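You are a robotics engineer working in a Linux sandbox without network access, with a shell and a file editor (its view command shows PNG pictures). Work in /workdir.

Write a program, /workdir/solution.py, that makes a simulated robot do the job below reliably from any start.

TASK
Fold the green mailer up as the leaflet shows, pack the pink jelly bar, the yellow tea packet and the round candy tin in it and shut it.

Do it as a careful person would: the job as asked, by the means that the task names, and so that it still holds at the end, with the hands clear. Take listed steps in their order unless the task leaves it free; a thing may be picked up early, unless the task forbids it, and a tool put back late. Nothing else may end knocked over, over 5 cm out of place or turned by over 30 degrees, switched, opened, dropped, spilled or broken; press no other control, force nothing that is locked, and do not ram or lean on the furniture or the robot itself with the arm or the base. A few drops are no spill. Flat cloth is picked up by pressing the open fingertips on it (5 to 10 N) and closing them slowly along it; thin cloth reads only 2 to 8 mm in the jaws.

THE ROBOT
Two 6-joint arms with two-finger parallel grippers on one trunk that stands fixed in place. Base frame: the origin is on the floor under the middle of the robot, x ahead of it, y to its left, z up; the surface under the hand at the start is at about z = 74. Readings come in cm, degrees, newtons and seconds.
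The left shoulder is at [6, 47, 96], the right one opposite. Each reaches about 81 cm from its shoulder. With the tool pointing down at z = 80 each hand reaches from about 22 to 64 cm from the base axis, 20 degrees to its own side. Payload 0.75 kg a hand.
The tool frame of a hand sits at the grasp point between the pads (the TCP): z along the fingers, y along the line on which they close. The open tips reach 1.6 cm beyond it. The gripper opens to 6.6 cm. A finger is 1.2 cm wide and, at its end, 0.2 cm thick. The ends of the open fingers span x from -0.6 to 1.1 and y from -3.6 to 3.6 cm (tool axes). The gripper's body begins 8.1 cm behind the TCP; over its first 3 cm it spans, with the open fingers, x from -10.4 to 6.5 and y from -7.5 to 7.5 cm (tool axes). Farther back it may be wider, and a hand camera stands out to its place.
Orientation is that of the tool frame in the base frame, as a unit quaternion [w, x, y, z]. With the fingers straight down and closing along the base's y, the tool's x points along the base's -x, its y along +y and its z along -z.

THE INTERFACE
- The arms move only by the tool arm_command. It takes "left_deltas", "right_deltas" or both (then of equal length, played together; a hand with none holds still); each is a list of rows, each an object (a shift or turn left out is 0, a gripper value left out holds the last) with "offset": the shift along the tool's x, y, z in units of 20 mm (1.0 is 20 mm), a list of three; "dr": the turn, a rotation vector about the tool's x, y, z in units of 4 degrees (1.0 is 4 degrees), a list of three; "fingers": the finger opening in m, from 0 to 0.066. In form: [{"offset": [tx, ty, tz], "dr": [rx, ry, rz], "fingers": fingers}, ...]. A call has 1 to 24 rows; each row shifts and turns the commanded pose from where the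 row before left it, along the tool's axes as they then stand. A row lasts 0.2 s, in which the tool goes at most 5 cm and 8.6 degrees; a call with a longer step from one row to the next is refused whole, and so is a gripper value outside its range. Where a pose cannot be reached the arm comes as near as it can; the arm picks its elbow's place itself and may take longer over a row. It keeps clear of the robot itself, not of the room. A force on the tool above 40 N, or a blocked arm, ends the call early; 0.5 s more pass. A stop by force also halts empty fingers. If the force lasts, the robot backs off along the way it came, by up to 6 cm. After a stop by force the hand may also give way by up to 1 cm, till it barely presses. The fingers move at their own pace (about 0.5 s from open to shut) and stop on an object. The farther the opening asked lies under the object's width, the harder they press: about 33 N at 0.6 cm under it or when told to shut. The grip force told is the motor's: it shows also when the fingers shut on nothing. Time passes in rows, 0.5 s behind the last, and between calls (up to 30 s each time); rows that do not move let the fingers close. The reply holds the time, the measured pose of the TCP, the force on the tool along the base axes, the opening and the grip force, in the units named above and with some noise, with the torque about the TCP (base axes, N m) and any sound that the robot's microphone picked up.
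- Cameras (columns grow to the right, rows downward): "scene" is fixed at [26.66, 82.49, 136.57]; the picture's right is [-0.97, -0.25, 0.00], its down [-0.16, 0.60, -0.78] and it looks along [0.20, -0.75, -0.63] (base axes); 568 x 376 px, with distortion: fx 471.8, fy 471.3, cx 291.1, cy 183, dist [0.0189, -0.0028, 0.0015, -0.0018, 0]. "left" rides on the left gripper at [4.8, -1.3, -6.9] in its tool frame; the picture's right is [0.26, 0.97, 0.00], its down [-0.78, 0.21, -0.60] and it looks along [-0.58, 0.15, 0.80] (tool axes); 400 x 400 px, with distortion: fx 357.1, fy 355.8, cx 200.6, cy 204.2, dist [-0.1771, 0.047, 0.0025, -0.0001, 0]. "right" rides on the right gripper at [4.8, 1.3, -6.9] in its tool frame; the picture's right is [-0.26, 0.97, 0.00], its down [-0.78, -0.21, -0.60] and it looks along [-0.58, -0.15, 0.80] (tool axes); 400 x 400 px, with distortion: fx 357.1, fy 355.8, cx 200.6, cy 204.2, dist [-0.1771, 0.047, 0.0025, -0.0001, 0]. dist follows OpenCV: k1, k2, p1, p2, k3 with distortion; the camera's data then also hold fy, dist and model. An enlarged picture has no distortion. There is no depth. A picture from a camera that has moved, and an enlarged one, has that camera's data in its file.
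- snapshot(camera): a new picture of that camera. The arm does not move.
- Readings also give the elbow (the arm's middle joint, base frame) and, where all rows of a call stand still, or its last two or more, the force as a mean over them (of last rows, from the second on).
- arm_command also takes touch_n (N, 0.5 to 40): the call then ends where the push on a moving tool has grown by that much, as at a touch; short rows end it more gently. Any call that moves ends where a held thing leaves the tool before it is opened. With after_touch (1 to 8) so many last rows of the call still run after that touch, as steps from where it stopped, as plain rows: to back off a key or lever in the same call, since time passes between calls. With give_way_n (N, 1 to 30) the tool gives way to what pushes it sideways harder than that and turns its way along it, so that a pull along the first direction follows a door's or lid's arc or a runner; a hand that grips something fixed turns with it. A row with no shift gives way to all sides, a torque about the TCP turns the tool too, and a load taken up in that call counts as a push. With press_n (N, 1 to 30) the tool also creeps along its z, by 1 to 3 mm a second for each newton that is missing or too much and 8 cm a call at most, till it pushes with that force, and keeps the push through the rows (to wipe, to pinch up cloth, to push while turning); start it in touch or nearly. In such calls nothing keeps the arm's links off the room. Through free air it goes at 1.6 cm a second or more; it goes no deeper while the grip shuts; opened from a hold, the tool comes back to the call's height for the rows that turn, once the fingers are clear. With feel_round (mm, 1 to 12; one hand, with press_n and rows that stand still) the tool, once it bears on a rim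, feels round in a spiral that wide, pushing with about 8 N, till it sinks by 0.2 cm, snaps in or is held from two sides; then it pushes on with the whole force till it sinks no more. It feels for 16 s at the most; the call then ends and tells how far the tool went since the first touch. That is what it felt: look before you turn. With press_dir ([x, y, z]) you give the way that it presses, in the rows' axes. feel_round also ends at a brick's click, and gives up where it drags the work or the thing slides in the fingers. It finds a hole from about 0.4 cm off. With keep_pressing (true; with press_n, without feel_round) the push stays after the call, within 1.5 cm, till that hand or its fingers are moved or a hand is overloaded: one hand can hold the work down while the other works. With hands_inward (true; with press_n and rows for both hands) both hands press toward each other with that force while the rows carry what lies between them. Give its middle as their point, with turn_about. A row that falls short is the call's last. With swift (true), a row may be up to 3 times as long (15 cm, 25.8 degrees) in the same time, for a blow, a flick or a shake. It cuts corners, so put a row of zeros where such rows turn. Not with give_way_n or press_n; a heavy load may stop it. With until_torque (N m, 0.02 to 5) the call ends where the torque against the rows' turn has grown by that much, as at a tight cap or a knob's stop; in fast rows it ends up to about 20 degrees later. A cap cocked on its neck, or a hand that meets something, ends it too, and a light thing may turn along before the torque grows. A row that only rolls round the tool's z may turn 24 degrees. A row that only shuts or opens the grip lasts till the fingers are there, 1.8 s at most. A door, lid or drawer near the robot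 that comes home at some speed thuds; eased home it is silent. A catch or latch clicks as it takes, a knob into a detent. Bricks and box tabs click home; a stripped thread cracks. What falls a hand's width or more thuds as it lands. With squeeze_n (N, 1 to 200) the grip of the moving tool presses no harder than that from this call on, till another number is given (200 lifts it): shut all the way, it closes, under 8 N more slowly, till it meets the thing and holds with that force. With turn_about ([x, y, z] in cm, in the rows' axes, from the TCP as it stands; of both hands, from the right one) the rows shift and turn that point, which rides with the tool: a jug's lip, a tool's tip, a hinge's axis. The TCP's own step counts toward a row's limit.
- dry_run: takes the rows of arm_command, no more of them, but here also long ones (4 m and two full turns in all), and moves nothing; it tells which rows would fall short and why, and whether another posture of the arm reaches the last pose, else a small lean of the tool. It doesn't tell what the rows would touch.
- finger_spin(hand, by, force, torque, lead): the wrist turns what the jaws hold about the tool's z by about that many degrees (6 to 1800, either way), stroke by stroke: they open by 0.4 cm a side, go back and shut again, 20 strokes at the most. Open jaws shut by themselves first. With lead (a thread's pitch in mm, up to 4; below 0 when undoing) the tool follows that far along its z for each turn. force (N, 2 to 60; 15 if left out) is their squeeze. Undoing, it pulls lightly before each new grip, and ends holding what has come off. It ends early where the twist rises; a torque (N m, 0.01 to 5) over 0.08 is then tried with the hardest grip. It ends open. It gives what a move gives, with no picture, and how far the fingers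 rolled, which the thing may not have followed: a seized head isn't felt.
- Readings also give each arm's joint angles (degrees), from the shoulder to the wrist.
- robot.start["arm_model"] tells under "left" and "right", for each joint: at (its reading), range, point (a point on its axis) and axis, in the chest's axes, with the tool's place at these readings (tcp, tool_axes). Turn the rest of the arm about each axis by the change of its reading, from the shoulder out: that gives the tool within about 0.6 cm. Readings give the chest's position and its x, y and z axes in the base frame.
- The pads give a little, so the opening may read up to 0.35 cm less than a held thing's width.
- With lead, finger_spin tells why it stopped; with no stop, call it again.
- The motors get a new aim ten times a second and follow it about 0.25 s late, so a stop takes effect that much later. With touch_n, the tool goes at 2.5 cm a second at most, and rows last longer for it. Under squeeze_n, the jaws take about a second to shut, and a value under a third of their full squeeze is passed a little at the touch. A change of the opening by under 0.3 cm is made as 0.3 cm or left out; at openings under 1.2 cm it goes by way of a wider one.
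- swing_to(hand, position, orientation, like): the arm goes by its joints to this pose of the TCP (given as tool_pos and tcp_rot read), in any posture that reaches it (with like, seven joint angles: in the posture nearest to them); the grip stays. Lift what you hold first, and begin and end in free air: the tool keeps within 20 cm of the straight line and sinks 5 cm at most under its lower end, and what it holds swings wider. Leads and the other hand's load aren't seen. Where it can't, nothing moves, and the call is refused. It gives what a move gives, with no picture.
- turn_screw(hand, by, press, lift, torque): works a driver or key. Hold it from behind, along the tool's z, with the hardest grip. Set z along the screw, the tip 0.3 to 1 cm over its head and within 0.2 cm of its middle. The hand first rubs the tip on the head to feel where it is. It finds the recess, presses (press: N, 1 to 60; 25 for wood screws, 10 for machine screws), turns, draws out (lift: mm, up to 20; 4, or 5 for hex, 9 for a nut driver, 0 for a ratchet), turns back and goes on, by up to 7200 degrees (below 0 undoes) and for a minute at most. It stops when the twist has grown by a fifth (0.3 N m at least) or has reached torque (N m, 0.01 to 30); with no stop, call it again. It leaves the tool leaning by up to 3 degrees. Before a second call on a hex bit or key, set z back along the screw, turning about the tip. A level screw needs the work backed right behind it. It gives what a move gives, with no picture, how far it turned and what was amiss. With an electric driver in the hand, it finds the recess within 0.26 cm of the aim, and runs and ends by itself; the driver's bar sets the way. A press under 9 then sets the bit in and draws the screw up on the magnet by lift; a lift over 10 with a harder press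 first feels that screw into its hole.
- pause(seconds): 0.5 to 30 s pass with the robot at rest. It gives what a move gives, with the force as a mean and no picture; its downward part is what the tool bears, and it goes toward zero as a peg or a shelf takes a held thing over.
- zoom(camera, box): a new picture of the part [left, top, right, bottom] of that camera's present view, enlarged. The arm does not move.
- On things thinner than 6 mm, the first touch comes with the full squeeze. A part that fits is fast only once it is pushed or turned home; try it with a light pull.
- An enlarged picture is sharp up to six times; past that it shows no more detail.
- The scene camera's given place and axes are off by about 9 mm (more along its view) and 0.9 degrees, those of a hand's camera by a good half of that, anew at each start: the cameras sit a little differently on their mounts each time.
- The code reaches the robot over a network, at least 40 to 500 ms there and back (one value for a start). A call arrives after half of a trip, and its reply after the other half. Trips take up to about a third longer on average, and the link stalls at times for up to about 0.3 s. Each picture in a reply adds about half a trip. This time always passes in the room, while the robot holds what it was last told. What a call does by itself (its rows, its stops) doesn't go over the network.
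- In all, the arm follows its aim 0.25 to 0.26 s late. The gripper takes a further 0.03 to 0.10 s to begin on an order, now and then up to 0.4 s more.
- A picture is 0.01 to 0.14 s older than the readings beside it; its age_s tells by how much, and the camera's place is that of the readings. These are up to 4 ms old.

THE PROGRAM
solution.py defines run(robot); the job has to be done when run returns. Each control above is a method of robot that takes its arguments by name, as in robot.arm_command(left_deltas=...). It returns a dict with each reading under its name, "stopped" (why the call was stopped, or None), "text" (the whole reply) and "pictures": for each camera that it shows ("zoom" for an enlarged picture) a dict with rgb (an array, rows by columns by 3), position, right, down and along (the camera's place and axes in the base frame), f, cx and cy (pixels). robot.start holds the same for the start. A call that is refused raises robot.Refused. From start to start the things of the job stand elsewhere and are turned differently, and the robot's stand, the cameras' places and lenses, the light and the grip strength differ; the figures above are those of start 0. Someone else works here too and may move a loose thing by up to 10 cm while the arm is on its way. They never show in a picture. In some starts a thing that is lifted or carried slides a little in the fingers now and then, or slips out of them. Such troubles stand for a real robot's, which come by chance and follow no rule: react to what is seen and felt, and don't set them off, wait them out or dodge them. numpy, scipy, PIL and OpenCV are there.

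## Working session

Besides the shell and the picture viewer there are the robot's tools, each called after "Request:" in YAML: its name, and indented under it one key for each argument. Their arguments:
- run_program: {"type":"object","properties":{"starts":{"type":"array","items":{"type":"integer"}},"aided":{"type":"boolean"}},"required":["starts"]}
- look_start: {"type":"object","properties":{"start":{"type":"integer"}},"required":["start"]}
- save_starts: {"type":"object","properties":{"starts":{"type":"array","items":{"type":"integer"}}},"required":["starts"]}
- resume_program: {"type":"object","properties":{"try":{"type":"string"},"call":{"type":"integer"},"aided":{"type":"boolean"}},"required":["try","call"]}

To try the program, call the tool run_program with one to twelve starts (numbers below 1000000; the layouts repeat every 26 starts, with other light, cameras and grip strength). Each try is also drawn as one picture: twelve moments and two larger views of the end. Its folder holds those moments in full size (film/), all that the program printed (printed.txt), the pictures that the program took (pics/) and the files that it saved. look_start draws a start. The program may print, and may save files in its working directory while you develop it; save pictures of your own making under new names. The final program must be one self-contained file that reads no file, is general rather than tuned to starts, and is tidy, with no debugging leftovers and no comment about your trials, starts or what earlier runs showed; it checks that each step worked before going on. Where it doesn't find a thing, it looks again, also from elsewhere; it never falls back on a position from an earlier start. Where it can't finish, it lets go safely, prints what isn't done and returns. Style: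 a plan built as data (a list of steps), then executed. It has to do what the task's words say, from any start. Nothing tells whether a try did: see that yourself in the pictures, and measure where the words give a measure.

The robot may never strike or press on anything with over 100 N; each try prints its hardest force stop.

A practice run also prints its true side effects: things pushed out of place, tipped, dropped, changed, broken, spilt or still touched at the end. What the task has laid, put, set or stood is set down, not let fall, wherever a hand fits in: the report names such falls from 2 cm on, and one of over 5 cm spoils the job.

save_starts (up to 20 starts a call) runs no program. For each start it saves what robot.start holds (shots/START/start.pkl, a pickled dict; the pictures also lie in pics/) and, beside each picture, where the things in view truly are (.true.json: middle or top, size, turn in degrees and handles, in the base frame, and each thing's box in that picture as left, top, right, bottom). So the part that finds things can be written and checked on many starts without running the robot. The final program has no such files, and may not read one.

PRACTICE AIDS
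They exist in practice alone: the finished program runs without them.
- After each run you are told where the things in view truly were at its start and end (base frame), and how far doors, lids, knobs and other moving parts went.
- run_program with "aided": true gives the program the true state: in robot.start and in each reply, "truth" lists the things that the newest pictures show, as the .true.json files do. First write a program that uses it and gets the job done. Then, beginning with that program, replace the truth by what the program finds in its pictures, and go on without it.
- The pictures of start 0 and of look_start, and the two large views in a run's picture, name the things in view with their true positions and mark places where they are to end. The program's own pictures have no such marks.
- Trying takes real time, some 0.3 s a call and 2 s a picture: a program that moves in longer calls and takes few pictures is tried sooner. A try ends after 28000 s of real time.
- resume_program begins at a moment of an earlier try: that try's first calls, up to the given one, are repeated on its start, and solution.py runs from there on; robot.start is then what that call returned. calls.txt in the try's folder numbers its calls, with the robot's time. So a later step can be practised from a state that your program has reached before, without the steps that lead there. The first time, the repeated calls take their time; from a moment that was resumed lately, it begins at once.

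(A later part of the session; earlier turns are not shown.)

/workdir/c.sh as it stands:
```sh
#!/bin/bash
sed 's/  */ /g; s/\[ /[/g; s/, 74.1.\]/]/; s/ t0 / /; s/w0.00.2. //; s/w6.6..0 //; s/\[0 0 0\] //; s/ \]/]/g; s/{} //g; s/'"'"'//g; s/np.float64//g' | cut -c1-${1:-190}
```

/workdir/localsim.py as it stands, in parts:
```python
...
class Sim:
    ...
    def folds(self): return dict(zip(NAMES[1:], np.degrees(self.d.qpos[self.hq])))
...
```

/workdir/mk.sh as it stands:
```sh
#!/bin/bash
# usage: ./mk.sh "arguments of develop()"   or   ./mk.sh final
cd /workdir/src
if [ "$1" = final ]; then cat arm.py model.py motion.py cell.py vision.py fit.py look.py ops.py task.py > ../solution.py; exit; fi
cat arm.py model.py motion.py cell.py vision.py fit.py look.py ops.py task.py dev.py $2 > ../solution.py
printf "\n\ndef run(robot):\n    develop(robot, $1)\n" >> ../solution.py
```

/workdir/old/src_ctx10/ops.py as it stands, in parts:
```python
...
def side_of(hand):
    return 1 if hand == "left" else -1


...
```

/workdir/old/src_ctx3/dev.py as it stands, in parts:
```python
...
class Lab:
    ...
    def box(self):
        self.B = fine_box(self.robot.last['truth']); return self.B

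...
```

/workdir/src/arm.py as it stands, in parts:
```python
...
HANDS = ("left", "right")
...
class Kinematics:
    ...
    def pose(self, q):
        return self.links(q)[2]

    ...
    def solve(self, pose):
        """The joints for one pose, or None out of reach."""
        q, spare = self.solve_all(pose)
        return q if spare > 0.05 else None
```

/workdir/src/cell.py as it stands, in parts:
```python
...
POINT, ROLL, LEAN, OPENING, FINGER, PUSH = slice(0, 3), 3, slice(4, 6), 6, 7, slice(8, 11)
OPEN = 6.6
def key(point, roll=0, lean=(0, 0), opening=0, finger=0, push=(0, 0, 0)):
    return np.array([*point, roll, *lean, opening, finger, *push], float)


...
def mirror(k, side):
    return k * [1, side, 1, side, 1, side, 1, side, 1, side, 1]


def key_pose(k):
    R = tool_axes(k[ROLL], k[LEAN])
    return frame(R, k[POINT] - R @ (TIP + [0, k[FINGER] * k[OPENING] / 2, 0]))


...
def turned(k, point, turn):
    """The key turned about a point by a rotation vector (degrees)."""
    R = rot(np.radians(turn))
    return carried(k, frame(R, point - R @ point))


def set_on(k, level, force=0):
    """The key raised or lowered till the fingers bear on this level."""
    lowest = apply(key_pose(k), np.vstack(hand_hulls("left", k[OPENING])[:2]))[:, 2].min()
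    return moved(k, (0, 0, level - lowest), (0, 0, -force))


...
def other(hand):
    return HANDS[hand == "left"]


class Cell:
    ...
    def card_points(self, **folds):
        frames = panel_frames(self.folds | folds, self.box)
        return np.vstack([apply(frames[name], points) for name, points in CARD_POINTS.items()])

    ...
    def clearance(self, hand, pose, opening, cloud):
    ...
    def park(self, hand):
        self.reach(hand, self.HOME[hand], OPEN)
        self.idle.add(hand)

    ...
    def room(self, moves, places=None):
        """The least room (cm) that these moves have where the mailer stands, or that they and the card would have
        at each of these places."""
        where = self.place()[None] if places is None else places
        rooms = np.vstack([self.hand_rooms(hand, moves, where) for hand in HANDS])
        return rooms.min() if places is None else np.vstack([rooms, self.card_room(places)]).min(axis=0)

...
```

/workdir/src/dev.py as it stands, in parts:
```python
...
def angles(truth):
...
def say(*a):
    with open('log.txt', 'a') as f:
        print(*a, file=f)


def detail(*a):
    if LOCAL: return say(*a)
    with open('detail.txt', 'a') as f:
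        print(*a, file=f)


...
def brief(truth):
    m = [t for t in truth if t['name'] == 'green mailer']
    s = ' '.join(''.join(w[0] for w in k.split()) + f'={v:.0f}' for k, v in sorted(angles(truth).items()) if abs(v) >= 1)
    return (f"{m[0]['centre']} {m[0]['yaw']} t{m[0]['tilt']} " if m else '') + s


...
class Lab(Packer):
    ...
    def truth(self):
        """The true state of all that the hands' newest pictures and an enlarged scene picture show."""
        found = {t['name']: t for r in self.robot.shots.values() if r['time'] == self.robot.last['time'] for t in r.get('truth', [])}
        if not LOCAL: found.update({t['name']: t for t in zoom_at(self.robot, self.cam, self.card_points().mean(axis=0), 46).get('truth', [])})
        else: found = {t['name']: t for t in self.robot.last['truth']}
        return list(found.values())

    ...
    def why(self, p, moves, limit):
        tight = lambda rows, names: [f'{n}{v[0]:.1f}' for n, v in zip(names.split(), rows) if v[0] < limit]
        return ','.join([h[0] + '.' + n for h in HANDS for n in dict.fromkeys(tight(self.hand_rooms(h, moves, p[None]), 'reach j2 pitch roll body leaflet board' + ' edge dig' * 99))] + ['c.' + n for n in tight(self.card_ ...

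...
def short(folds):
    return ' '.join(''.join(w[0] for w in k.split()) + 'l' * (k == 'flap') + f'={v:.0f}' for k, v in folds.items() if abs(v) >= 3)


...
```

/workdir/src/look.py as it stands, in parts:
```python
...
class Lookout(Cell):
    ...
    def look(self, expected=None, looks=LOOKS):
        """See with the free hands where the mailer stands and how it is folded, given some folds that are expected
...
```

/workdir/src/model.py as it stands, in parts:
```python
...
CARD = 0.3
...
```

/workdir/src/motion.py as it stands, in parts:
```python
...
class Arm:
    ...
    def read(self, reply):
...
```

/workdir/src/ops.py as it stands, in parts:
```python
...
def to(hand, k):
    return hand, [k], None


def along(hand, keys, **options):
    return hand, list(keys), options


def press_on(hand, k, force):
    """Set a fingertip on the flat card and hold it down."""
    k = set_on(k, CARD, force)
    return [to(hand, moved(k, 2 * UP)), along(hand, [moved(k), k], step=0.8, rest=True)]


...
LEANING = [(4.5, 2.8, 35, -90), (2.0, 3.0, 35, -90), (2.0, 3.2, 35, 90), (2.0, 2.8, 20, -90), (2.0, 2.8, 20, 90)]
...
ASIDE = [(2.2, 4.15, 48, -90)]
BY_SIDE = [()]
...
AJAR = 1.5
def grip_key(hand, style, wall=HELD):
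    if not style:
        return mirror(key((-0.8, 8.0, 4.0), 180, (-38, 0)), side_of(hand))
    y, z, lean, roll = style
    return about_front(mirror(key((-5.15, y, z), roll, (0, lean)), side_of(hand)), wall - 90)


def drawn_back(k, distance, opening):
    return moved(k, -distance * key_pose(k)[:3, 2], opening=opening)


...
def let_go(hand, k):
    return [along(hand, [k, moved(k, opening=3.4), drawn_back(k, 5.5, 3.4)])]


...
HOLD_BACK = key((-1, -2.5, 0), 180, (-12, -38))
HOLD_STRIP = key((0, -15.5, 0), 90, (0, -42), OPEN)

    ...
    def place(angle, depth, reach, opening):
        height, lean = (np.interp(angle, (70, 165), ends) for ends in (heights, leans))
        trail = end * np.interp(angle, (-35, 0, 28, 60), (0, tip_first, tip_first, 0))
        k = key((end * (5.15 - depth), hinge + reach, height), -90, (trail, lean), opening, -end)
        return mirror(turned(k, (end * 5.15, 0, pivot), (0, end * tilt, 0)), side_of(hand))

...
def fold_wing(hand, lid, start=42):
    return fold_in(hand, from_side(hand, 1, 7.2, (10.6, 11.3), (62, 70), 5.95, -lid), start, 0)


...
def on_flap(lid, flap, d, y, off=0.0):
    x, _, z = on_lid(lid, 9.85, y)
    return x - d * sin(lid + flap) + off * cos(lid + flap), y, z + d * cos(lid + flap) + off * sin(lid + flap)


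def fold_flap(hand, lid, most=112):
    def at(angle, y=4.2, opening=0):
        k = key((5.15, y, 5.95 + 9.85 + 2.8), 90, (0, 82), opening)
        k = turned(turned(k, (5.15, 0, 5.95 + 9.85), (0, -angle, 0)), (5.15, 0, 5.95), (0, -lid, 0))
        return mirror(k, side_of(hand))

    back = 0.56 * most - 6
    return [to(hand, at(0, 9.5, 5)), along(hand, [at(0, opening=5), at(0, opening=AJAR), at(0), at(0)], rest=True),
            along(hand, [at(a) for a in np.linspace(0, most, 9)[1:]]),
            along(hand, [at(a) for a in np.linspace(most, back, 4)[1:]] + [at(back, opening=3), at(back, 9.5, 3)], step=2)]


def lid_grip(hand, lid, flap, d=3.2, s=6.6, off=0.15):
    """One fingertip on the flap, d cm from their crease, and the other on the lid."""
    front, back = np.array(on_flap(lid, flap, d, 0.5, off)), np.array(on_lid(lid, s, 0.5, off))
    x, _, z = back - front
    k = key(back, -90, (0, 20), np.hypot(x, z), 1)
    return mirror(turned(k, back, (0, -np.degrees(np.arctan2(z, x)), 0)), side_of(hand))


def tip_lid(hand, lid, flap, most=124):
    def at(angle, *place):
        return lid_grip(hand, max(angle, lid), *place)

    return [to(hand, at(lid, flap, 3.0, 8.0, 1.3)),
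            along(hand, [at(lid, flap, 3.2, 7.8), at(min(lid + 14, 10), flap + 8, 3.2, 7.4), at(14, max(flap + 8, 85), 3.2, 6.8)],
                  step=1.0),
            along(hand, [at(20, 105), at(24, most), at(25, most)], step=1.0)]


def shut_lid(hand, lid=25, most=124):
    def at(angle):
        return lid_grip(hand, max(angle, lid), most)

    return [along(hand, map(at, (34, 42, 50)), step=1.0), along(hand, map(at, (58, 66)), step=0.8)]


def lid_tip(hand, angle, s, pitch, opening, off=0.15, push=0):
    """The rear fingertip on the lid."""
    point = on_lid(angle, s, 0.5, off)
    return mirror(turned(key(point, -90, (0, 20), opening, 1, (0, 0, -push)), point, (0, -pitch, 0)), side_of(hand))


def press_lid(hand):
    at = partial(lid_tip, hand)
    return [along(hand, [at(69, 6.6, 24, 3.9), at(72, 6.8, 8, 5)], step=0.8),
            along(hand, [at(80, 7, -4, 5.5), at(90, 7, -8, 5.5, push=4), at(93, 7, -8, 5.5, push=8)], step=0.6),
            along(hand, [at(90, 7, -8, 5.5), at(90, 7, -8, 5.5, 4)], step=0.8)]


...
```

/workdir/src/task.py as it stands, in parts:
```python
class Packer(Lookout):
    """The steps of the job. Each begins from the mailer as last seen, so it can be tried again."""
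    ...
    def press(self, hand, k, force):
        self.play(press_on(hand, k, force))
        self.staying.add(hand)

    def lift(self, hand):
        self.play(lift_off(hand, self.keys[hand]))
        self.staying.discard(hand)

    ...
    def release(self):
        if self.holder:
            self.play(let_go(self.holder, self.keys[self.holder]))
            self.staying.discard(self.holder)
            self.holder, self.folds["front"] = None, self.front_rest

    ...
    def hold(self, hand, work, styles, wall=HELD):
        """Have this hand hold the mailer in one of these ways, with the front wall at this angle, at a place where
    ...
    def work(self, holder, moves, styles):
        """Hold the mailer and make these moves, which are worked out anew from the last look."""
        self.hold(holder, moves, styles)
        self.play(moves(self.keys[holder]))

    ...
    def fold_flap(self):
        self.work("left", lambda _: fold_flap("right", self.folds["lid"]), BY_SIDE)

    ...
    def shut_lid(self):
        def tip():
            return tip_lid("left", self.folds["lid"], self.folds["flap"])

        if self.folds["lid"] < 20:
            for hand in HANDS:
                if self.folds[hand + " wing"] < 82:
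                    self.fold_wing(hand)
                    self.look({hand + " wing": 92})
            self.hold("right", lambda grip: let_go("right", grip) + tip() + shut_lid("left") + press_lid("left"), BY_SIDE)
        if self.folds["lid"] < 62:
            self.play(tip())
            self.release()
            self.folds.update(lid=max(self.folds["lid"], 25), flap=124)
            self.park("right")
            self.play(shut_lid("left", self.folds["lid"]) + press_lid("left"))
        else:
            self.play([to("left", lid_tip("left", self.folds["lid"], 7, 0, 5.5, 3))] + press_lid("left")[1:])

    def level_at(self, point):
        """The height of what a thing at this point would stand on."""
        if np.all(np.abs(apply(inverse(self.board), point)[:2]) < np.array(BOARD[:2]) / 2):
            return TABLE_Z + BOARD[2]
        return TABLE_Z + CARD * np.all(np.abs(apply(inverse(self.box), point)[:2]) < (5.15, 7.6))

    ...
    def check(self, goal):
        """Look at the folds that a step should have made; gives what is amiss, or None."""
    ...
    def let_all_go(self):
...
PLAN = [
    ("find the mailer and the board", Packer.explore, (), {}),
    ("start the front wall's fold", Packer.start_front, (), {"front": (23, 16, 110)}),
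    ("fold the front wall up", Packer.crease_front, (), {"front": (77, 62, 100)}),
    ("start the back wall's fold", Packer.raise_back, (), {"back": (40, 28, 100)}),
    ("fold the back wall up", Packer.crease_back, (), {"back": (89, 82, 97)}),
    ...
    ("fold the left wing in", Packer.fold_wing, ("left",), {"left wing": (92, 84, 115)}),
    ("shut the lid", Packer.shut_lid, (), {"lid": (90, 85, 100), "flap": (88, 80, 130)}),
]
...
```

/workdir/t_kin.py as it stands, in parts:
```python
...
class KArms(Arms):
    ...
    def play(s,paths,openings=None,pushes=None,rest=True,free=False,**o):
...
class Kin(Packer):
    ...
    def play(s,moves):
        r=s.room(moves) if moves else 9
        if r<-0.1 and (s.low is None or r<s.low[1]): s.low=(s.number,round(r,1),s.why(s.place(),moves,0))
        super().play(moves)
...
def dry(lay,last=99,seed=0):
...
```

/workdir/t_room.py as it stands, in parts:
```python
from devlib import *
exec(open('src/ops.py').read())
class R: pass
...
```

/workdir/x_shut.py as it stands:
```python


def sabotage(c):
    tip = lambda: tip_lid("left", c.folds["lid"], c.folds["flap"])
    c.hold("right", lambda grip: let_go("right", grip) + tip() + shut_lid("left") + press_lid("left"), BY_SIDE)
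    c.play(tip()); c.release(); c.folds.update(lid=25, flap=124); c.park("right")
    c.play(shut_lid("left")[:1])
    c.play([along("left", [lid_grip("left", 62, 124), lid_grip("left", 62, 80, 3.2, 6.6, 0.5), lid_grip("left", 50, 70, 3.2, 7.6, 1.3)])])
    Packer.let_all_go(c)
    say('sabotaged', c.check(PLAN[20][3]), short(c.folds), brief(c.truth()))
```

```bash
cd /workdir && python - <<'E'
def sub(p,a,b):
    s=open(p).read(); assert s.count(a)==1,(p,a,s.count(a)); open(p,'w').write(s.replace(a,b))
def cut(p,a,b,new):
    s=open(p).read(); i=s.index(a); j=s.index(b,i); open(p,'w').write(s[:i]+new+s[j:])
O='src/ops.py'; T='src/task.py'
cut(O,"def fold_flap(hand","def lid_grip(",'''def flap_key(hand, lid, flap, opening=0, y=4.2):
    k = key((5.15, y, 5.95 + 9.85 + 2.8), 90, (0, 82), opening)
    return mirror(turned(turned(k, (5.15, 0, 5.95 + 9.85), (0, -flap, 0)), (5.15, 0, 5.95), (0, -lid, 0)), side_of(hand))


def by_flap(hand, *stages):
    """Pinch the flap from the side and take the lid and the flap through these pairs of angles."""
    at = partial(flap_key, hand)
    first, most, last = stages
    return [to(hand, at(*first, 5, 9.5)), along(hand, [at(*first, opening) for opening in (5, AJAR, 0, 0)], rest=True),
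            along(hand, [at(*angles) for angles in np.linspace(first, most, 9)[1:]]),
            along(hand, [at(*angles) for angles in np.linspace(most, last, 4)[1:]] + [at(*last, 3), at(*last, 3, 9.5)], step=2)]


def fold_flap(hand, lid, flap=0):
    return by_flap(hand, (lid, flap), (lid, 112), (lid, 57))


def raise_lid(hand, lid, flap):
    return by_flap(hand, (lid, flap), (-45, flap), (-10, flap))


''')
cut(O,"def tip_lid(hand","def lid_tip(",'''def tip_lid(hand, lid, flap):
    at = partial(lid_grip, hand)
    return [to(hand, at(lid, flap, 3.0, 8.0, 1.3)),
            along(hand, [at(lid, flap, 3.2, 7.8), at(lid + 14, flap + 8, 3.2, 7.4), at(14, 85, 3.2, 6.8)], step=1.0),
            along(hand, [at(20, 105), at(24, 124), at(25, 124)], step=1.0)]


def lower_lid(hand):
    at = partial(lid_grip, hand, flap=124)
    return [along(hand, map(at, (34, 42, 50)), step=1.0), along(hand, map(at, (58, 66)), step=0.8)]


''')
cut(T,'''        if self.folds["lid"] < 20:''',"    def level_at",'''        if self.folds["lid"] > 72:
            self.play([to("left", lid_tip("left", self.folds["lid"], 7, 0, 5.5, 3))] + press_lid("left")[1:])
            return
        if self.folds["lid"] > 4:
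            self.work("left", lambda _: raise_lid("right", self.folds["lid"], self.folds["flap"]), BY_SIDE + ASIDE)
            self.look({"lid": -10})
        for hand in HANDS:
            if self.folds[hand + " wing"] < 82:
                self.fold_wing(hand)
                self.look({hand + " wing": 92})
        rest = lower_lid("left") + press_lid("left")
        self.hold("right", lambda grip: let_go("right", grip) + tip() + rest, BY_SIDE)
        self.play(tip())
        self.release()
        self.folds.update(lid=25, flap=124)
        self.park("right")
        self.play(rest)

''')
sub(T,'''fold_flap("right", self.folds["lid"]), BY_SIDE)''','''fold_flap("right", self.folds["lid"], self.folds["flap"]), BY_SIDE)''')
E
sed -i 's/shut_lid(/lower_lid(/g' x_shut.py; cat t_k3.py; cat > t_sh.py <<'E'
from t_kin import *
c=dry(11,19,11)
for lid,flap in ((30,70),(50,56),(55,56),(62,60)):
    c.release(); c.folds.update(lid=lid,flap=flap)
    card=c.card_points()
    print(lid,flap,[[round(c.clearance(h,c.box@key_pose(grip_key(h,s)),3.8,card),1) for s in BY_SIDE+ASIDE+LEANING] for h in HANDS[:1]])
    for h in HANDS:
        a=c.arms[h]; a.q=a.solve(c.HOME[h]); a.pose=a.kin.pose(a.q); a.opening=OPEN; c.idle.add(h)
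    c.low=None; c.near=(9,0)
    try: c.shut_lid(); print(c.takes[-3:],c.low,c.near)
    except Trouble as e: print(repr(e),[f.name for f in traceback.extract_tb(e.__traceback__)]); c.let_all_go()
E
OMP_NUM_THREADS=1 python t_sh.py
```

```text
"""python t_k3.py RUN_startN STEP [LAST]: kinematic run from a saved state"""
import os
os.environ['OMP_NUM_THREADS']='1'
from t_kin import *
class T(Kin):
    loud=True
    def spot(s,moves,*a):
        p,r=super().spot(moves,*a)
        if s.loud: print('  spot',sys._getframe(1).f_code.co_name,sys._getframe(2).f_code.co_name,s.place().round(),'->',p,round(r,1),s.why(p,moves,min(r+.5,1)))
        return p,r
    def take(s,h,k,*a):
        if s.loud: print('  take',h,k,round(s.room(s.taking(h,k)),1))
        super().take(h,k,*a)
    def drag(s,place,*a):
        if s.loud: print('  drag',s.place().round(),place,a)
        super().drag(place,*a)
    def let_all_go(s):
        print('TROUBLE',sys.exc_info()[1],[f.name for f in traceback.extract_tb(sys.exc_info()[2])][1:])
        super().let_all_go()
def restore(run,step,cls=T):
    lay=int(run.split('start')[1])%26
    c=cls(lay,np.random.default_rng(0)); c.T=things(lay)
    state,arms,_=pickle.load(open(f'runs/{run}/state{step}.pkl','rb'))
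    c.__dict__.update(state)
    for h in HANDS: c.arms[h].__dict__.update(arms[h])
    return c
def go(c,first,last):
    for c.number in range(first,last+1):
        words,step,args,goal=PLAN[c.number]; c.low=None; print('==',c.number,words)
        for c.attempt in range(3):
            try: getattr(c,step.__name__)(*args); goal and c.check(goal); break
            except Trouble as e: c.let_all_go()
        if c.low: print('low',c.low)
if __name__=='__main__':
    c=restore(sys.argv[1],int(sys.argv[2])); print('front_rest',c.front_rest,c.holder,short(c.folds))
    go(c,int(sys.argv[2]),int(sys.argv[-1]))
11 sim796 cpu23 gap1.6@1  d11 t9  
30 70 [[np.float64(0.1), np.float64(-1.0), np.float64(-1.0), np.float64(-1.2), np.float64(-1.1), np.float64(-1.4), np.float64(-1.4)]]
['18r8', '19l8', '19r8'] None (np.float64(2.993169697886799), 19)
50 56 [[np.float64(-0.8), np.float64(-0.9), np.float64(-0.9), np.float64(-1.1), np.float64(-1.0), np.float64(-1.2), np.float64(-1.3)]]
['19r8', '19l8', '19r8'] None (np.float64(3.281003583440345), 19)
55 56 [[np.float64(-0.7), np.float64(-1.0), np.float64(-1.0), np.float64(-1.2), np.float64(-1.1), np.float64(-0.8), np.float64(-1.0)]]
['19r8', '19l8', '19r8'] None (np.float64(3.2883607194899938), 19)
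62 60 [[np.float64(-0.9), np.float64(-1.0), np.float64(-1.0), np.float64(-0.9), np.float64(-1.0), np.float64(-0.8), np.float64(-0.8)]]
['19r8', '19l8', '19r8'] None (np.float64(3.0760855237247284), 19)
```

```bash
cd /workdir && python - <<'E'
def sub(p,a,b):
    s=open(p).read(); assert s.count(a)==1,(p,a,s.count(a)); open(p,'w').write(s.replace(a,b))
O='src/ops.py'; T='src/task.py'
sub(O,'''def press_on(hand, k, force):
    """Set a fingertip on the flat card and hold it down."""
    k = set_on(k, CARD, force)
''','''def press_on(hand, k, force):
    """Set a fingertip on the card under a key's point and hold it down."""
    k = set_on(k, k[POINT][2] + CARD, force)
''')
sub(O,"HOLD_STRIP =","HOLD_WALL = key((-3.5, 7.9, 5.8), -90, (0, 50))\nHOLD_STRIP =")
E
cat > t_sh.py <<'E'
from t_kin import *
for lay in (11,3,12):
  c=dry(lay,20,11); print(c.place())
  for lid,flap in ((30,70),(50,56),(62,60)):
    c.release(); c.folds.update(lid=lid,flap=flap)
    card=c.card_points(); card=card[card[:,2]>80.6]
    for h in HANDS:
        k=mirror(HOLD_WALL,side_of(h)); m=press_on(h,k,8); r=raise_lid(other(h),lid,flap)
        print(' ',lid,flap,h,'clear %.1f'%c.clearance(h,c.box@key_pose(m[1][1][0]),0,card),'%.1f %.1f'%(c.room(m),c.room(r)),c.why(c.place(),m+r,0.5))
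E
OMP_NUM_THREADS=1 python t_sh.py
```

```text
11 sim839 cpu23 gap1.6@1  d12 t9  
[38.   4.5 30. ]
  30 70 left clear 1.3 -1.9 -7.0 l.roll-1.9,r.reach-2.6,r.j2-7.0
  30 70 right clear 1.2 4.2 -4.0 l.roll-4.0,l.body-0.4
  50 56 left clear 0.5 -1.9 -6.7 l.roll-1.9,r.reach-3.4,r.j2-6.7
  50 56 right clear 0.4 4.2 -4.0 l.roll-4.0,l.body-3.4
  62 60 left clear 0.4 -1.9 -6.8 l.roll-1.9,r.reach-3.1,r.j2-6.8,r.board0.5
  62 60 right clear 0.5 4.2 -4.9 l.roll-4.0,l.body-4.9
3 sim881 cpu23 gap1.6@1 s2 d12 t9  
[40.  9. 30.]
  30 70 left clear 1.3 0.1 -6.8 l.roll0.1,r.reach-5.3,r.j2-6.8
  30 70 right clear 1.2 3.4 -1.5 l.roll-1.5,l.body-0.4
  50 56 left clear 0.5 0.1 -6.6 l.roll0.1,r.reach-6.2,r.j2-6.6
  50 56 right clear 0.4 3.4 -4.0 l.roll-4.0,l.body-2.3
  62 60 left clear 0.4 0.1 -6.7 l.roll0.1,r.reach-5.9,r.j2-6.7,r.board-4.4
  62 60 right clear 0.5 3.4 -4.0 l.roll-4.0,l.body-3.4
12 sim874 cpu28 gap1.6@1 s2 d12 t10  
[39.   7.5 30. ]
  30 70 left clear 1.3 -0.7 -6.9 l.roll-0.7,r.reach-4.2,r.j2-6.9,r.leaflet-1.8
  30 70 right clear 1.2 4.2 -2.8 l.roll-2.8,l.body-0.4
  50 56 left clear 0.5 -0.7 -6.7 l.roll-0.7,r.reach-5.1,r.j2-6.7,r.leaflet-1.2
  50 56 right clear 0.4 4.2 -4.0 l.roll-4.0,l.body-3.2
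  62 60 left clear 0.4 -0.7 -6.7 l.roll-0.7,r.reach-4.8,r.j2-6.7,r.leaflet-1.1,r.board-1.2
  62 60 right clear 0.5 4.2 -4.0 l.roll-4.0,l.body-4.0
```

```bash
cd /workdir && python - <<'E'
def cut(p,a,b,new):
    s=open(p).read(); i=s.index(a); j=s.index(b,i); open(p,'w').write(s[:i]+new+s[j:])
O='src/ops.py'; T='src/task.py'
cut(O,"def flap_key(hand","def lid_grip(",'''def by_flap(hand, first, most, last, roll=90, lean=82):
    """Pinch the flap and take the lid and the flap through these pairs of angles."""
    def at(lid, flap, opening=0, away=0):
        k = drawn_back(key((5.15, 4.2, 5.95 + 9.85 + 2.8), roll, (0, lean)), away, opening)
        return mirror(turned(turned(k, (5.15, 0, 5.95 + 9.85), (0, -flap, 0)), (5.15, 0, 5.95), (0, -lid, 0)), side_of(hand))

    return [to(hand, at(*first, 5, 5.3)), along(hand, [at(*first, opening) for opening in (5, AJAR, 0, 0)], rest=True),
            along(hand, [at(*angles) for angles in np.linspace(first, most, 9)[1:]]),
            along(hand, [at(*angles) for angles in np.linspace(most, last, 4)[1:]] + [at(*last, 3), at(*last, 3, 5.3)], step=2)]


def fold_flap(hand, lid, flap):
    return by_flap(hand, (lid, flap), (lid, 112), (lid, 57))


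def raise_lid(hand, lid, flap, roll, lean):
    return by_flap(hand, (lid, flap), (-40, flap), (-8, flap), roll, lean)


''')
E
cat > t_sh.py <<'E'
from t_kin import *
for lay in (11,3,12):
  c=dry(lay,20,11); print(c.place())
  for lid,flap in ((30,70),(50,56),(62,60)):
    c.release(); c.folds.update(lid=lid,flap=flap)
    print(' ',lid,flap,[(roll,lean,round(float(c.room(raise_lid('left',lid,flap,roll,lean))),1)) for roll in (90,-90) for lean in (82,65,50,35,20)])
E
OMP_NUM_THREADS=1 python t_sh.py
```

```text
11 sim839 cpu23 gap1.6@1  d12 t9  
[38.   4.5 30. ]
  30 70 [(90, 82, -4.0), (90, 65, -4.0), (90, 50, -2.6), (90, 35, -3.3), (90, 20, -3.7), (-90, 82, -4.0), (-90, 65, -4.0), (-90, 50, -2.7), (-90, 35, -3.4), (-90, 20, -3.7)]
  50 56 [(90, 82, -4.0), (90, 65, -5.6), (90, 50, -7.0), (90, 35, -8.1), (90, 20, -8.8), (-90, 82, -4.9), (-90, 65, -6.0), (-90, 50, -7.2), (-90, 35, -8.3), (-90, 20, -8.8)]
  62 60 [(90, 82, -5.4), (90, 65, -9.3), (90, 50, -11.2), (90, 35, -12.2), (90, 20, -12.2), (-90, 82, -7.0), (-90, 65, -9.6), (-90, 50, -11.4), (-90, 35, -12.5), (-90, 20, -12.4)]
3 sim881 cpu23 gap1.6@1 s2 d12 t9  
[40.  9. 30.]
  30 70 [(90, 82, -1.5), (90, 65, -4.0), (90, 50, -4.0), (90, 35, -3.3), (90, 20, -3.7), (-90, 82, -1.9), (-90, 65, -4.0), (-90, 50, -4.0), (-90, 35, -3.4), (-90, 20, -3.7)]
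  50 56 [(90, 82, -4.0), (90, 65, -5.6), (90, 50, -7.1), (90, 35, -8.2), (90, 20, -8.8), (-90, 82, -4.2), (-90, 65, -5.8), (-90, 50, -7.3), (-90, 35, -8.3), (-90, 20, -8.9)]
  62 60 [(90, 82, -4.0), (90, 65, -7.9), (90, 50, -10.1), (90, 35, -11.1), (90, 20, -11.1), (-90, 82, -5.1), (-90, 65, -8.2), (-90, 50, -10.5), (-90, 35, -11.1), (-90, 20, -10.9)]
12 sim874 cpu29 gap1.6@1 s2 d12 t10  
[39.   7.5 30. ]
  30 70 [(90, 82, -2.8), (90, 65, -4.0), (90, 50, -2.9), (90, 35, -3.3), (90, 20, -3.7), (-90, 82, -4.0), (-90, 65, -4.0), (-90, 50, -2.8), (-90, 35, -3.4), (-90, 20, -3.7)]
  50 56 [(90, 82, -4.0), (90, 65, -5.6), (90, 50, -7.1), (90, 35, -8.2), (90, 20, -8.8), (-90, 82, -4.9), (-90, 65, -6.0), (-90, 50, -7.2), (-90, 35, -8.3), (-90, 20, -8.9)]
  62 60 [(90, 82, -4.4), (90, 65, -8.3), (90, 50, -10.7), (90, 35, -11.7), (90, 20, -11.5), (-90, 82, -6.1), (-90, 65, -8.7), (-90, 50, -10.9), (-90, 35, -11.7), (-90, 20, -11.6)]
```

```bash
cd /workdir && python - <<'E'
def cut(p,a,b,new):
    s=open(p).read(); i=s.index(a); j=s.index(b,i); open(p,'w').write(s[:i]+new+s[j:])
O='src/ops.py'; T='src/task.py'
cut(O,"def by_flap(hand","def lid_grip(",'''def fold_flap(hand, lid, start):
    def at(angle, y=4.2, opening=0):
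        k = key((5.15, y, 5.95 + 9.85 + 2.8), 90, (0, 82), opening)
        k = turned(turned(k, (5.15, 0, 5.95 + 9.85), (0, -angle, 0)), (5.15, 0, 5.95), (0, -lid, 0))
        return mirror(k, side_of(hand))

    return [to(hand, at(start, 9.5, 5)), along(hand, [at(start, opening=opening) for opening in (5, AJAR, 0, 0)], rest=True),
            along(hand, map(at, np.linspace(start, 112, 9)[1:])),
            along(hand, [at(94), at(75), at(57), at(57, opening=3), at(57, 9.5, 3)], step=2)]


def raise_lid(hand, lid, flap, roll=-90, lean=(0, 60)):
    """Lift a half shut lid with the fingertips under its flap."""
    def at(angle, y=5.0, off=-1.2):
        return mirror(key(on_flap(angle, flap, 2.6, y, off), roll, lean), side_of(hand))

    return [to(hand, at(lid, 9.5, -2.6)), along(hand, [at(lid, 5, -2.6), *map(at, np.linspace(lid, -40, 8))]),
            along(hand, [at(-20), at(0, 5, -2), at(0, 9.5, -2)], step=2)]


''')
E
cat > t_sh.py <<'E'
from t_kin import *
for lay in (11,12):
  c=dry(lay,20,11); print(c.place())
  for lid,flap in ((50,56),):
    c.release(); c.folds.update(lid=lid,flap=flap)
    for lean in ((0,70),(0,58),(0,45),(20,58),(-20,58)): print(' ',lid,flap,lean,[(roll,round(float(c.room(raise_lid('left',lid,flap,roll,lean))),1)) for roll in range(-135,181,45)])
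E
OMP_NUM_THREADS=1 python t_sh.py
```

```text
11 sim839 cpu21 gap1.6@1  d12 t9  
[38.   4.5 30. ]
  50 56 (0, 70) [(-135, -1.5), (-90, -3.4), (-45, -1.2), (0, -1.1), (45, -1.2), (90, -1.4), (135, -3.6), (180, -1.5)]
  50 56 (0, 58) [(-135, -4.0), (-90, -2.8), (-45, -0.6), (0, -0.6), (45, -0.7), (90, -0.9), (135, -2.4), (180, -1.1)]
  50 56 (0, 45) [(-135, -4.0), (-90, -1.8), (-45, -1.7), (0, -1.6), (45, -1.6), (90, -1.6), (135, -1.7), (180, -4.0)]
  50 56 (20, 58) [(-135, -4.0), (-90, 3.5), (-45, 3.0), (0, 4.6), (45, 2.1), (90, 2.8), (135, -0.8), (180, 3.8)]
  50 56 (-20, 58) [(-135, -2.9), (-90, -3.1), (-45, -3.4), (0, -3.6), (45, -3.5), (90, -3.4), (135, -4.3), (180, -2.9)]
12 sim874 cpu27 gap1.6@1 s2 d12 t10  
[39.   7.5 30. ]
  50 56 (0, 70) [(-135, 0.4), (-90, -3.3), (-45, 1.1), (0, 1.2), (45, 0.6), (90, 0.4), (135, -3.3), (180, -0.0)]
  50 56 (0, 58) [(-135, -4.0), (-90, -1.9), (-45, 1.6), (0, 1.7), (45, 1.2), (90, 1.4), (135, -1.9), (180, 1.2)]
  50 56 (0, 45) [(-135, -4.0), (-90, -0.6), (-45, -0.6), (0, -0.5), (45, -0.4), (90, -0.5), (135, -0.6), (180, -4.0)]
  50 56 (20, 58) [(-135, -4.0), (-90, 3.5), (-45, 3.8), (0, 5.2), (45, 2.9), (90, 3.1), (135, -0.4), (180, 4.1)]
  50 56 (-20, 58) [(-135, -4.0), (-90, -4.0), (-45, -4.0), (0, -4.0), (45, -4.0), (90, -4.0), (135, -4.0), (180, -4.0)]
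```

```bash
cd /workdir && python - <<'E'
def cut(p,a,b,new):
    s=open(p).read(); i=s.index(a); j=s.index(b,i); open(p,'w').write(s[:i]+new+s[j:])
O='src/ops.py'; T='src/task.py'
cut(O,"def raise_lid(hand","def lid_grip(",'''def raise_lid(hand, lid, flap, lean):
    """Lift a half shut lid with the fingertips under its flap."""
    def at(angle, y=5.0, off=-1.0):
        return mirror(key(on_flap(angle, flap, 3.4, y, off), -90, lean), side_of(hand))

    return [to(hand, at(lid, 9.5, -2.4)), along(hand, [at(lid, 5, -2.4), *map(at, np.linspace(lid, -42, 8))]),
            along(hand, [at(-20), at(0, 5, -2), at(0, 9.5, -2)], step=2)]


''')
cut(T,'''            self.work("left", lambda _: raise_lid(''','''            self.look({"lid": -10})''','''            ways = [raise_lid("left", self.folds["lid"], self.folds["flap"], lean) for lean in ((8, 60), (15, 58), (22, 58), (0, 60))]
            self.press("right", mirror(HOLD_WALL, -1), 8)
            self.play(max(ways, key=lambda moves: min(self.room(moves), 1)))
            self.lift("right")
''')
E
cat > t_sh.py <<'E'
from t_kin import *
for lay in (11,12):
  c=dry(lay,20,11); print(c.place())
  for lid,flap in ((30,70),(50,56)):
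    c.release(); c.folds.update(lid=lid,flap=flap); card=c.card_points()
    for lean in ((8,60),(15,58),(22,58)):
        m=raise_lid('left',lid,flap,lean); print(' ',lid,flap,lean,round(c.room(m),1),[round(float(c.clearance('left',c.box@key_pose(k),0,card)),1) for k in m[0][1]+m[1][1][:2]])
E
OMP_NUM_THREADS=1 python t_sh.py;  cat > x_shut.py <<'E'


def sabotage(c):
    tip = lambda: tip_lid("left", c.folds["lid"], c.folds["flap"])
    c.hold("right", lambda grip: let_go("right", grip) + tip() + lower_lid("left") + press_lid("left"), BY_SIDE)
    c.play(tip()); c.release(); c.folds.update(lid=25, flap=124); c.park("right")
    c.play([along("left", [lid_grip("left", 35, 124), lid_grip("left", 35, 60, 3.2, 6.6, 0.5)])] + press_lid("left"))
    Packer.let_all_go(c)
    say('sabotaged', c.check(PLAN[20][3]), short(c.folds)[:30], brief(c.truth()))
E
./mk.sh "resume='069', prepare=sabotage" /workdir/x_shut.py
```

```text
11 sim839 cpu21 gap1.6@1  d12 t9  
[38.   4.5 30. ]
  30 70 (8, 60) 3.3 [1.8, -0.2, -0.4]
  30 70 (15, 58) 5.4 [1.8, -0.3, -0.3]
  30 70 (22, 58) 5.7 [1.8, -0.2, -0.4]
  50 56 (8, 60) 1.4 [2.2, -0.2, -0.4]
  50 56 (15, 58) 2.9 [2.2, -0.3, -0.3]
  50 56 (22, 58) 3.2 [2.3, -0.3, -0.5]
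12 sim874 cpu31 gap1.6@1 s2 d12 t10  
[39.   7.5 30. ]
  30 70 (8, 60) 4.3 [1.8, -0.2, -0.4]
  30 70 (15, 58) 5.4 [1.8, -0.3, -0.3]
  30 70 (22, 58) 6.0 [1.8, -0.2, -0.4]
  50 56 (8, 60) 1.9 [2.2, -0.2, -0.4]
  50 56 (15, 58) 3.1 [2.2, -0.3, -0.3]
  50 56 (22, 58) 3.6 [2.3, -0.3, -0.5]
```

Request:
resume_program:
  try: "069_start89"
  call: 424
  aided: true

```text
start 89: the program ran to its end; ended at 954 s after 40 calls; force stops 0; side effects: none; picture: runs/071_start89/film.png
truly, at the start (base frame, cm): green mailer middle [36.6, 8.9, 74.1], turned -84.0 degrees; pink jelly bar middle [42.1, -27.7, 75.8], turned -12.0 degrees; green mailer inside top [37.0, 9.0, 74.3], turned -84.0 degrees; yellow tea packet middle [43.6, -20.3, 75.8], turned -12.0 degrees; round candy tin middle [40.4, -35.9, 75.8], turned -12.0 degrees; preserves board middle [42.0, -28.3, 74.4], turned -12.0 degrees; green mailer front wall middle [28.6, 8.1, 74.1], turned to -0.0 degrees (shut 90.0, open 0.0); green mailer right outer wall middle [37.7, -2.3, 74.1], turned to -0.0 degrees (shut 90.0, open 0.0); green mailer right front ear middle [29.8, -2.1, 74.1], turned to -0.0 degrees (shut 90.0, open 0.0); green mailer back wall middle [44.6, 9.7, 74.1], turned to -0.0 degrees (shut 90.0, open 0.0); green mailer right wall top middle [38.0, -5.5, 74.1], turned to -0.0 degrees (shut 90.0, open 0.0); green mailer right back ear middle [45.5, -0.5, 74.1], turned to 0.0 degrees (shut 90.0, open 0.0); green mailer right inner wall middle [38.4, -8.6, 74.1], turned to -0.0 degrees (shut 90.0, open 0.0); green mailer left outer wall middle [35.5, 20.1, 74.1], turned to -0.0 degrees (shut 90.0, open 0.0); green mailer left front ear middle [27.7, 18.3, 74.1], turned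 to -0.0 degrees (shut 90.0, open 0.0); green mailer left back ear middle [43.5, 19.9, 74.1], turned to 0.0 degrees (shut 90.0, open 0.0)
truly, at the end (base frame, cm): green mailer middle [35.3, 1.4, 74.1], turned -59.0 degrees; napkin middle [41.1, 62.0, 75.6], its own corners [[32.4, 66.1, 74.5], [43.9, 70.6, 74.6], [46.9, 55.7, 77.3], [39.6, 52.8, 74.4]], 37% lying open; preserves board middle [42.0, -28.3, 74.4], turned -12.0 degrees; green mailer right wall top middle [39.4, -5.5, 80.0], turned to 80.1 degrees (shut 90.0, open 0.0); green mailer right outer wall middle [39.6, -5.8, 77.1], turned to 89.6 degrees (shut 90.0, open 0.0); green mailer right inner wall middle [39.2, -5.2, 77.2], turned to 99.1 degrees (shut 90.0, open 0.0); green mailer front wall middle [30.9, -1.3, 77.0], turned to 89.3 degrees (shut 90.0, open 0.0); green mailer tuck flap middle [31.1, -1.1, 76.9], turned to 88.1 degrees (shut 90.0, open 0.0); green mailer lid middle [35.4, 1.4, 79.7], turned to 91.5 degrees (shut 90.0, open 0.0); green mailer back wall middle [39.7, 4.0, 77.1], turned to 91.2 degrees (shut 90.0, open 0.0); green mailer left wall top middle [31.3, 8.3, 80.0], turned to 80.7 degrees (shut 90.0, open 0.0); green mailer left lid wing middle [31.8, 7.6, 77.6], turned to 91.8 degrees (shut 90.0, open 0.0); green mailer left inner wall middle [31.5, 8.0, 77.2], turned to 98.5 degrees (shut 90.0, open 0.0)
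truly, parts that move: green mailer front wall turns from 90 (shut) to 0 (open) degrees: -0 at the start, -0 to 89.8 on the way, 89.3 at the end; green mailer right outer wall turns from 90 (shut) to 0 (open) degrees: -0 at the start, -0 to 89.7 on the way, 89.6 at the end; green mailer right front ear turns from 90 (shut) to 0 (open) degrees: -0 at the start, -0 to 89.5 on the way, 89.4 at the end; green mailer back wall turns from 90 (shut) to 0 (open) degrees: -0 at the start, -0 to 91.3 on the way, 91.2 at the end; green mailer right wall top turns from 90 (shut) to 0 (open) degrees: -0 at the start, -0 to 80.8 on the way, 80.1 at the end; green mailer right back ear turns from 90 (shut) to 0 (open) degrees: 0 at the start, 0 to 89.5 on the way, 89.5 at the end; green mailer right inner wall turns from 90 (shut) to 0 (open) degrees: -0 at the start, -0 to 99.9 on the way, 99.1 at the end; green mailer left outer wall turns from 90 (shut) to 0 (open) degrees: -0 at the start, -0 to 89.6 on the way, 89.6 at the end
```

```bash
cd /workdir && cat > r.sh <<'E'
#!/bin/bash
grep -v -E '^(left|right)_|^chest|^ *$|^time|^stop|^picture' /workdir/runs/$1/detail.txt | sed 's/\[\([0-9]*\)\.[0-9], \([0-9-]*\)\.[0-9], 74..\] \(-*[0-9]*\)\.0 /@\1,\2,\3 /; s/ [lr][bfiow][a-z]*=[-0-9]*//g; s/ [bf]w=9[0-9]//g; s/^\([0-9]*\) [0-9.]* /\1 /' | /workdir/c.sh ${4:-130} | sed -n ${2:-1},${3:-60}p
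E
chmod +x r.sh; cut -c1-200 runs/071_start89/log.txt; ./r.sh 071_start89 8 40
```

```text
sabotaged None f=90 b=90 l=94 fl=88 lfe=90 lb [35.3, 1.5, 74.1] -59.0 t0 bw=91 fw=89 liw=98 llw=92 low=90 lwt=81 l=92 riw=99 rlw=93 row=90 rwt=80 tf=88
20 [451] shut the lid x1 t=943 cpu=6 [35  1 31] l=93 fl=88
end [35.3, 1.4, 74.1] -59.0 t0 bw=91 fw=89 liw=98 llw=92 lwt=81 l=92 riw=99 rlw=93 row=90 rwt=80 tf=88
434 park right
435 go l [1.96 0.37 11.76] lag0.2 w6.09/2 [-4 17 2] @36,1,-59 llw=92 l=22 rlw=93 tf=80 
436 go l [-0.81 0.25 8.64] lag0.6 w5.04/1 [0 -19 -1] @35,1,-59 llw=92 l=62 rlw=93 tf=106 
437 go l [-1.89 0.55 5.9] lag0.2 w5.54/0 [-2 7 16] @35,1,-59 fw=89 llw=92 l=92 rlw=93 tf=88 
438 go l [-1.89 0.48 9.35] lag0.6 w5.61/0 [-1 1 -9] @35,1,-59 fw=89 llw=92 l=92 rlw=93 tf=88 
444 LOOK lr m0 [35.4 1.4 30.4] l=93 fl=79 miss [-0.1 -0.04] 0.1 true fl=88
449 LOOK lr m0 [35.3 1.3 30.3] l=94 fl=88 miss [-0.13 -0.07] 0.0 true
== 20 shut the lid
452 to l [-2.03 0.3 8.35] lag0.2 w5.50/0 [1 7 -1] @35,1,-59 fw=89 llw=92 l=92 rlw=93 tf=88 
453 go l [-1.81 0.78 5.83] lag0.3 w5.46/0 [-1 2 17] @35,1,-59 fw=89 llw=92 l=92 rlw=93 tf=88 
454 go l [-1.75 0.62 9.09] lag0.9 w5.50/0 [0 1 -10] @35,1,-59 fw=89 llw=92 l=92 rlw=93 tf=88 
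460 LOOK lr m0 [35.4 1.1 30.6] l=93 fl=88 miss [-0.18 -0.12] 0.3 true
462 park left
463 park right
```

```bash
cd /workdir && sed -i 's/"flap": (88, 80, 130)/"flap": (88, 50, 130)/' src/task.py && cat > x_shut.py <<'E'


def sabotage(c):
    tip = lambda: tip_lid("left", c.folds["lid"], c.folds["flap"])
    c.hold("right", lambda grip: let_go("right", grip) + tip() + lower_lid("left") + press_lid("left"), BY_SIDE)
    c.release(); c.park("right")
    c.play([to("left", lid_tip("left", -14, 7, 60, 5.5, 1.5)), along("left", [lid_tip("left", a, 7, max(60 - a, 0), 6.6) for a in (0, 20, 40, 60)])] + press_lid("left")[1:])
    Packer.let_all_go(c)
    say('sabotaged', c.check(PLAN[20][3]), short(c.folds)[:30], brief(c.truth()))
E
./mk.sh "resume='069', prepare=sabotage" /workdir/x_shut.py
```

```text
(no output)
```

Request:
resume_program:
  try: "069_start89"
  call: 424
  aided: true

```text
start 89: the program ran to its end; ended at 985 s after 50 calls; force stops 0; side effects: none; picture: runs/072_start89/film.png
truly, at the start (base frame, cm): green mailer middle [36.6, 8.9, 74.1], turned -84.0 degrees; pink jelly bar middle [42.1, -27.7, 75.8], turned -12.0 degrees; green mailer inside top [37.0, 9.0, 74.3], turned -84.0 degrees; yellow tea packet middle [43.6, -20.3, 75.8], turned -12.0 degrees; round candy tin middle [40.4, -35.9, 75.8], turned -12.0 degrees; preserves board middle [42.0, -28.3, 74.4], turned -12.0 degrees; green mailer front wall middle [28.6, 8.1, 74.1], turned to -0.0 degrees (shut 90.0, open 0.0); green mailer right outer wall middle [37.7, -2.3, 74.1], turned to -0.0 degrees (shut 90.0, open 0.0); green mailer right front ear middle [29.8, -2.1, 74.1], turned to -0.0 degrees (shut 90.0, open 0.0); green mailer back wall middle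 [44.6, 9.7, 74.1], turned to -0.0 degrees (shut 90.0, open 0.0); green mailer right wall top middle [38.0, -5.5, 74.1], turned to -0.0 degrees (shut 90.0, open 0.0); green mailer right back ear middle [45.5, -0.5, 74.1], turned to 0.0 degrees (shut 90.0, open 0.0); green mailer right inner wall middle [38.4, -8.6, 74.1], turned to -0.0 degrees (shut 90.0, open 0.0); green mailer left outer wall middle [35.5, 20.1, 74.1], turned to -0.0 degrees (shut 90.0, open 0.0); green mailer left front ear middle [27.7, 18.3, 74.1], turned to -0.0 degrees (shut 90.0, open 0.0); green mailer left back ear middle [43.5, 19.9, 74.1], turned to 0.0 degrees (shut 90.0, open 0.0)
truly, at the end (base frame, cm): green mailer middle [36.4, 2.4, 74.1], turned -61.0 degrees; napkin middle [41.1, 62.0, 75.6], its own corners [[32.4, 66.1, 74.5], [43.9, 70.6, 74.6], [46.9, 55.7, 77.3], [39.6, 52.8, 74.4]], 37% lying open; preserves board middle [42.0, -28.3, 74.4], turned -12.0 degrees; green mailer right wall top middle [40.3, -4.6, 80.0], turned to 80.7 degrees (shut 90.0, open 0.0); green mailer right outer wall middle [40.4, -4.9, 77.1], turned to 89.6 degrees (shut 90.0, open 0.0); green mailer right inner wall middle [40.1, -4.3, 77.2], turned to 98.5 degrees (shut 90.0, open 0.0); green mailer front wall middle [31.9, -0.1, 77.0], turned to 89.1 degrees (shut 90.0, open 0.0); green mailer tuck flap middle [32.1, 0.1, 76.9], turned to 88.2 degrees (shut 90.0, open 0.0); green mailer lid middle [36.4, 2.4, 79.7], turned to 91.3 degrees (shut 90.0, open 0.0); green mailer back wall middle [40.9, 4.8, 77.1], turned to 91.3 degrees (shut 90.0, open 0.0); green mailer left wall top middle [32.6, 9.5, 80.0], turned to 80.7 degrees (shut 90.0, open 0.0)
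truly, parts that move: green mailer front wall turns from 90 (shut) to 0 (open) degrees: -0 at the start, -0 to 89.8 on the way, 89.1 at the end; green mailer right outer wall turns from 90 (shut) to 0 (open) degrees: -0 at the start, -0 to 89.7 on the way, 89.6 at the end; green mailer right front ear turns from 90 (shut) to 0 (open) degrees: -0 at the start, -0 to 89.5 on the way, 89.4 at the end; green mailer back wall turns from 90 (shut) to 0 (open) degrees: -0 at the start, -0 to 91.3 on the way, 91.3 at the end; green mailer right wall top turns from 90 (shut) to 0 (open) degrees: -0 at the start, -0 to 81 on the way, 80.7 at the end; green mailer right back ear turns from 90 (shut) to 0 (open) degrees: 0 at the start, 0 to 89.5 on the way, 89.5 at the end; green mailer right inner wall turns from 90 (shut) to 0 (open) degrees: -0 at the start, -0 to 99.9 on the way, 98.5 at the end; green mailer left outer wall turns from 90 (shut) to 0 (open) degrees: -0 at the start, -0 to 89.6 on the way, 89.6 at the end
```

```bash
cd /workdir && cut -c1-160 runs/072_start89/log.txt; ./r.sh 072_start89 4 44
```

```text
sabotaged the lid panel stands at -12 degrees f=90 b=90 l=-12 fl=46 lfe=90 l [36.8, 1.9, 74.1] -60.0 t0 bw=90 liw=98 llw=92 low=90 lwt=81 l=-14 riw=99 rlw=93 ro
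20 [448] shut the lid x1 t=973 cpu=9 [36  2 28] l=94 fl=124
end [36.4, 2.4, 74.1] -61.0 t0 bw=91 fw=89 lwt=81 l=91 riw=98 rlw=93 row=90 rwt=81 tf=88
429 go r [-4.04 -7.67 8.] lag0.5 w3.42/0 [11 4 -9] @36,1,-60 l=-12 rlw=93 tf=54 
431 park right
432 to l [8.12 0.39 12.27] lag0.2 w5.48/0 [0 8 2] @36,2,-60 t8 llw=92 l=-14 rlw=93 tf=54 
433 go l [-0.78 0.41 9.19] lag0.4 w6.57/0 [1 -4 4] @36,1,-60 llw=92 l=-14 rlw=93 tf=54 
434 go l [-1.85 1.43 4.58] lag1.4 w5.46/0 [1 -3 6] @36,1,-60 llw=92 l=-14 
435 go l [-1.86 0.9 9.59] lag0.5 w5.46/0 [0 2 -9] @36,1,-60 llw=92 l=-14 rlw=93 tf=49 
441 LOOK lr m0 [37. 1.9 30.] l=-12 fl=46 miss [0.09 0.04] 0.2 true 
446 LOOK lr m0 [37. 1.9 29.9] l=-12 fl=46 miss [0.08 0.05] 0.1 true
== 20 shut the lid
450 to r [-4.41 -7.99 8.23] lag0.3 w3.80/0 [-1 0 2] @36,1,-60 llw=92 l=-14 rlw=93 tf=48 
451 go r [-0.5 -7.73 4.07] lag0.4 w0.84/33 [-3 -2 0] @36,2,-60 l=-14 rlw=93 tf=48 
454 LOOK l m0 [36.9 1.8 29.8] l=-13 fl=48 miss [-0.15 -0.21] 0.2 true 
455 to l [8.36 0.43 14.08] lag0.6 w5.46/0 [10 -13 0] @36,2,-60 llw=92 l=-14 rlw=93 tf=48 
456 go l [3.55 0.57 12.78] lag0.3 w4.89/0 [8 -18 -1] @36,2,-60 llw=92 l=17 rlw=93 tf=78 
457 go l [2.31 0.29 12.41] lag0.5 w3.32/1 [2 -15 3] @36,2,-60 llw=92 l=23 rlw=93 tf=120 
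458 go r [-3.63 -7.83 8.04] lag0.4 w3.42/0 [11 4 -8] @36,2,-60 llw=92 l=23 rlw=93 tf=120 
460 park right
461 go l [0. 0.36 10.52] lag0.3 w3.36/3 [0 1 6] @36,2,-61 llw=92 l=49 rlw=93 tf=119 
462 go l [-0.83 0.5 8.87] lag0.1 w3.36/3 [4 15 5] @37,2,-61 llw=92 l=65 rlw=93 tf=119 
463 go l [-1.03 0.53 8.32] lag0.3 w5.00/1 [0 -17 -2] @36,2,-61 llw=92 l=70 rlw=93 tf=104 
464 go l [-1.82 0.7 5.83] lag0.2 w5.46/0 [1 -9 18] @36,2,-61 fw=89 llw=92 l=91 rlw=93 tf=88 
465 go l [-1.95 0.61 9.39] lag0.6 w5.50/0 [-1 2 -10] @36,2,-61 fw=89 llw=92 l=91 rlw=93 tf=88 
470 LOOK lr m0 [36.5 2.2 28.5] l=94 fl=124 miss [-0.15 -0.13] -0.2 true l=91 fl=88
472 park left
473 park right
```

```bash
cd /workdir && cat > x_shut.py <<'E'


def sabotage(c):
    tip = lambda: tip_lid("left", c.folds["lid"], c.folds["flap"])
    c.hold("right", lambda grip: let_go("right", grip) + tip() + lower_lid("left") + press_lid("left"), BY_SIDE)
    c.play(tip()); c.release(); c.folds.update(lid=25, flap=124); c.park("right")
    c.play(lower_lid("left")[:1])
    c.play([along("left", [lid_grip("left", 62, 124), lid_grip("left", 62, 80, 3.2, 6.6, 0.5), lid_grip("left", 50, 70, 3.2, 7.6, 1.3)])])
    Packer.let_all_go(c)
    c.play([to("left", lid_tip("left", 30, 7, 20, 6.6, 1.5)), along("left", [lid_tip("left", a, 7, 0, 6.6) for a in (45, 60, 70)])] + press_lid("left")[1:])
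    Packer.let_all_go(c)
    say('sabotaged', c.check(PLAN[20][3]), short(c.folds)[:30], brief(c.truth()))
E
./mk.sh "resume='069', prepare=sabotage" /workdir/x_shut.py
```

```text
(no output)
```

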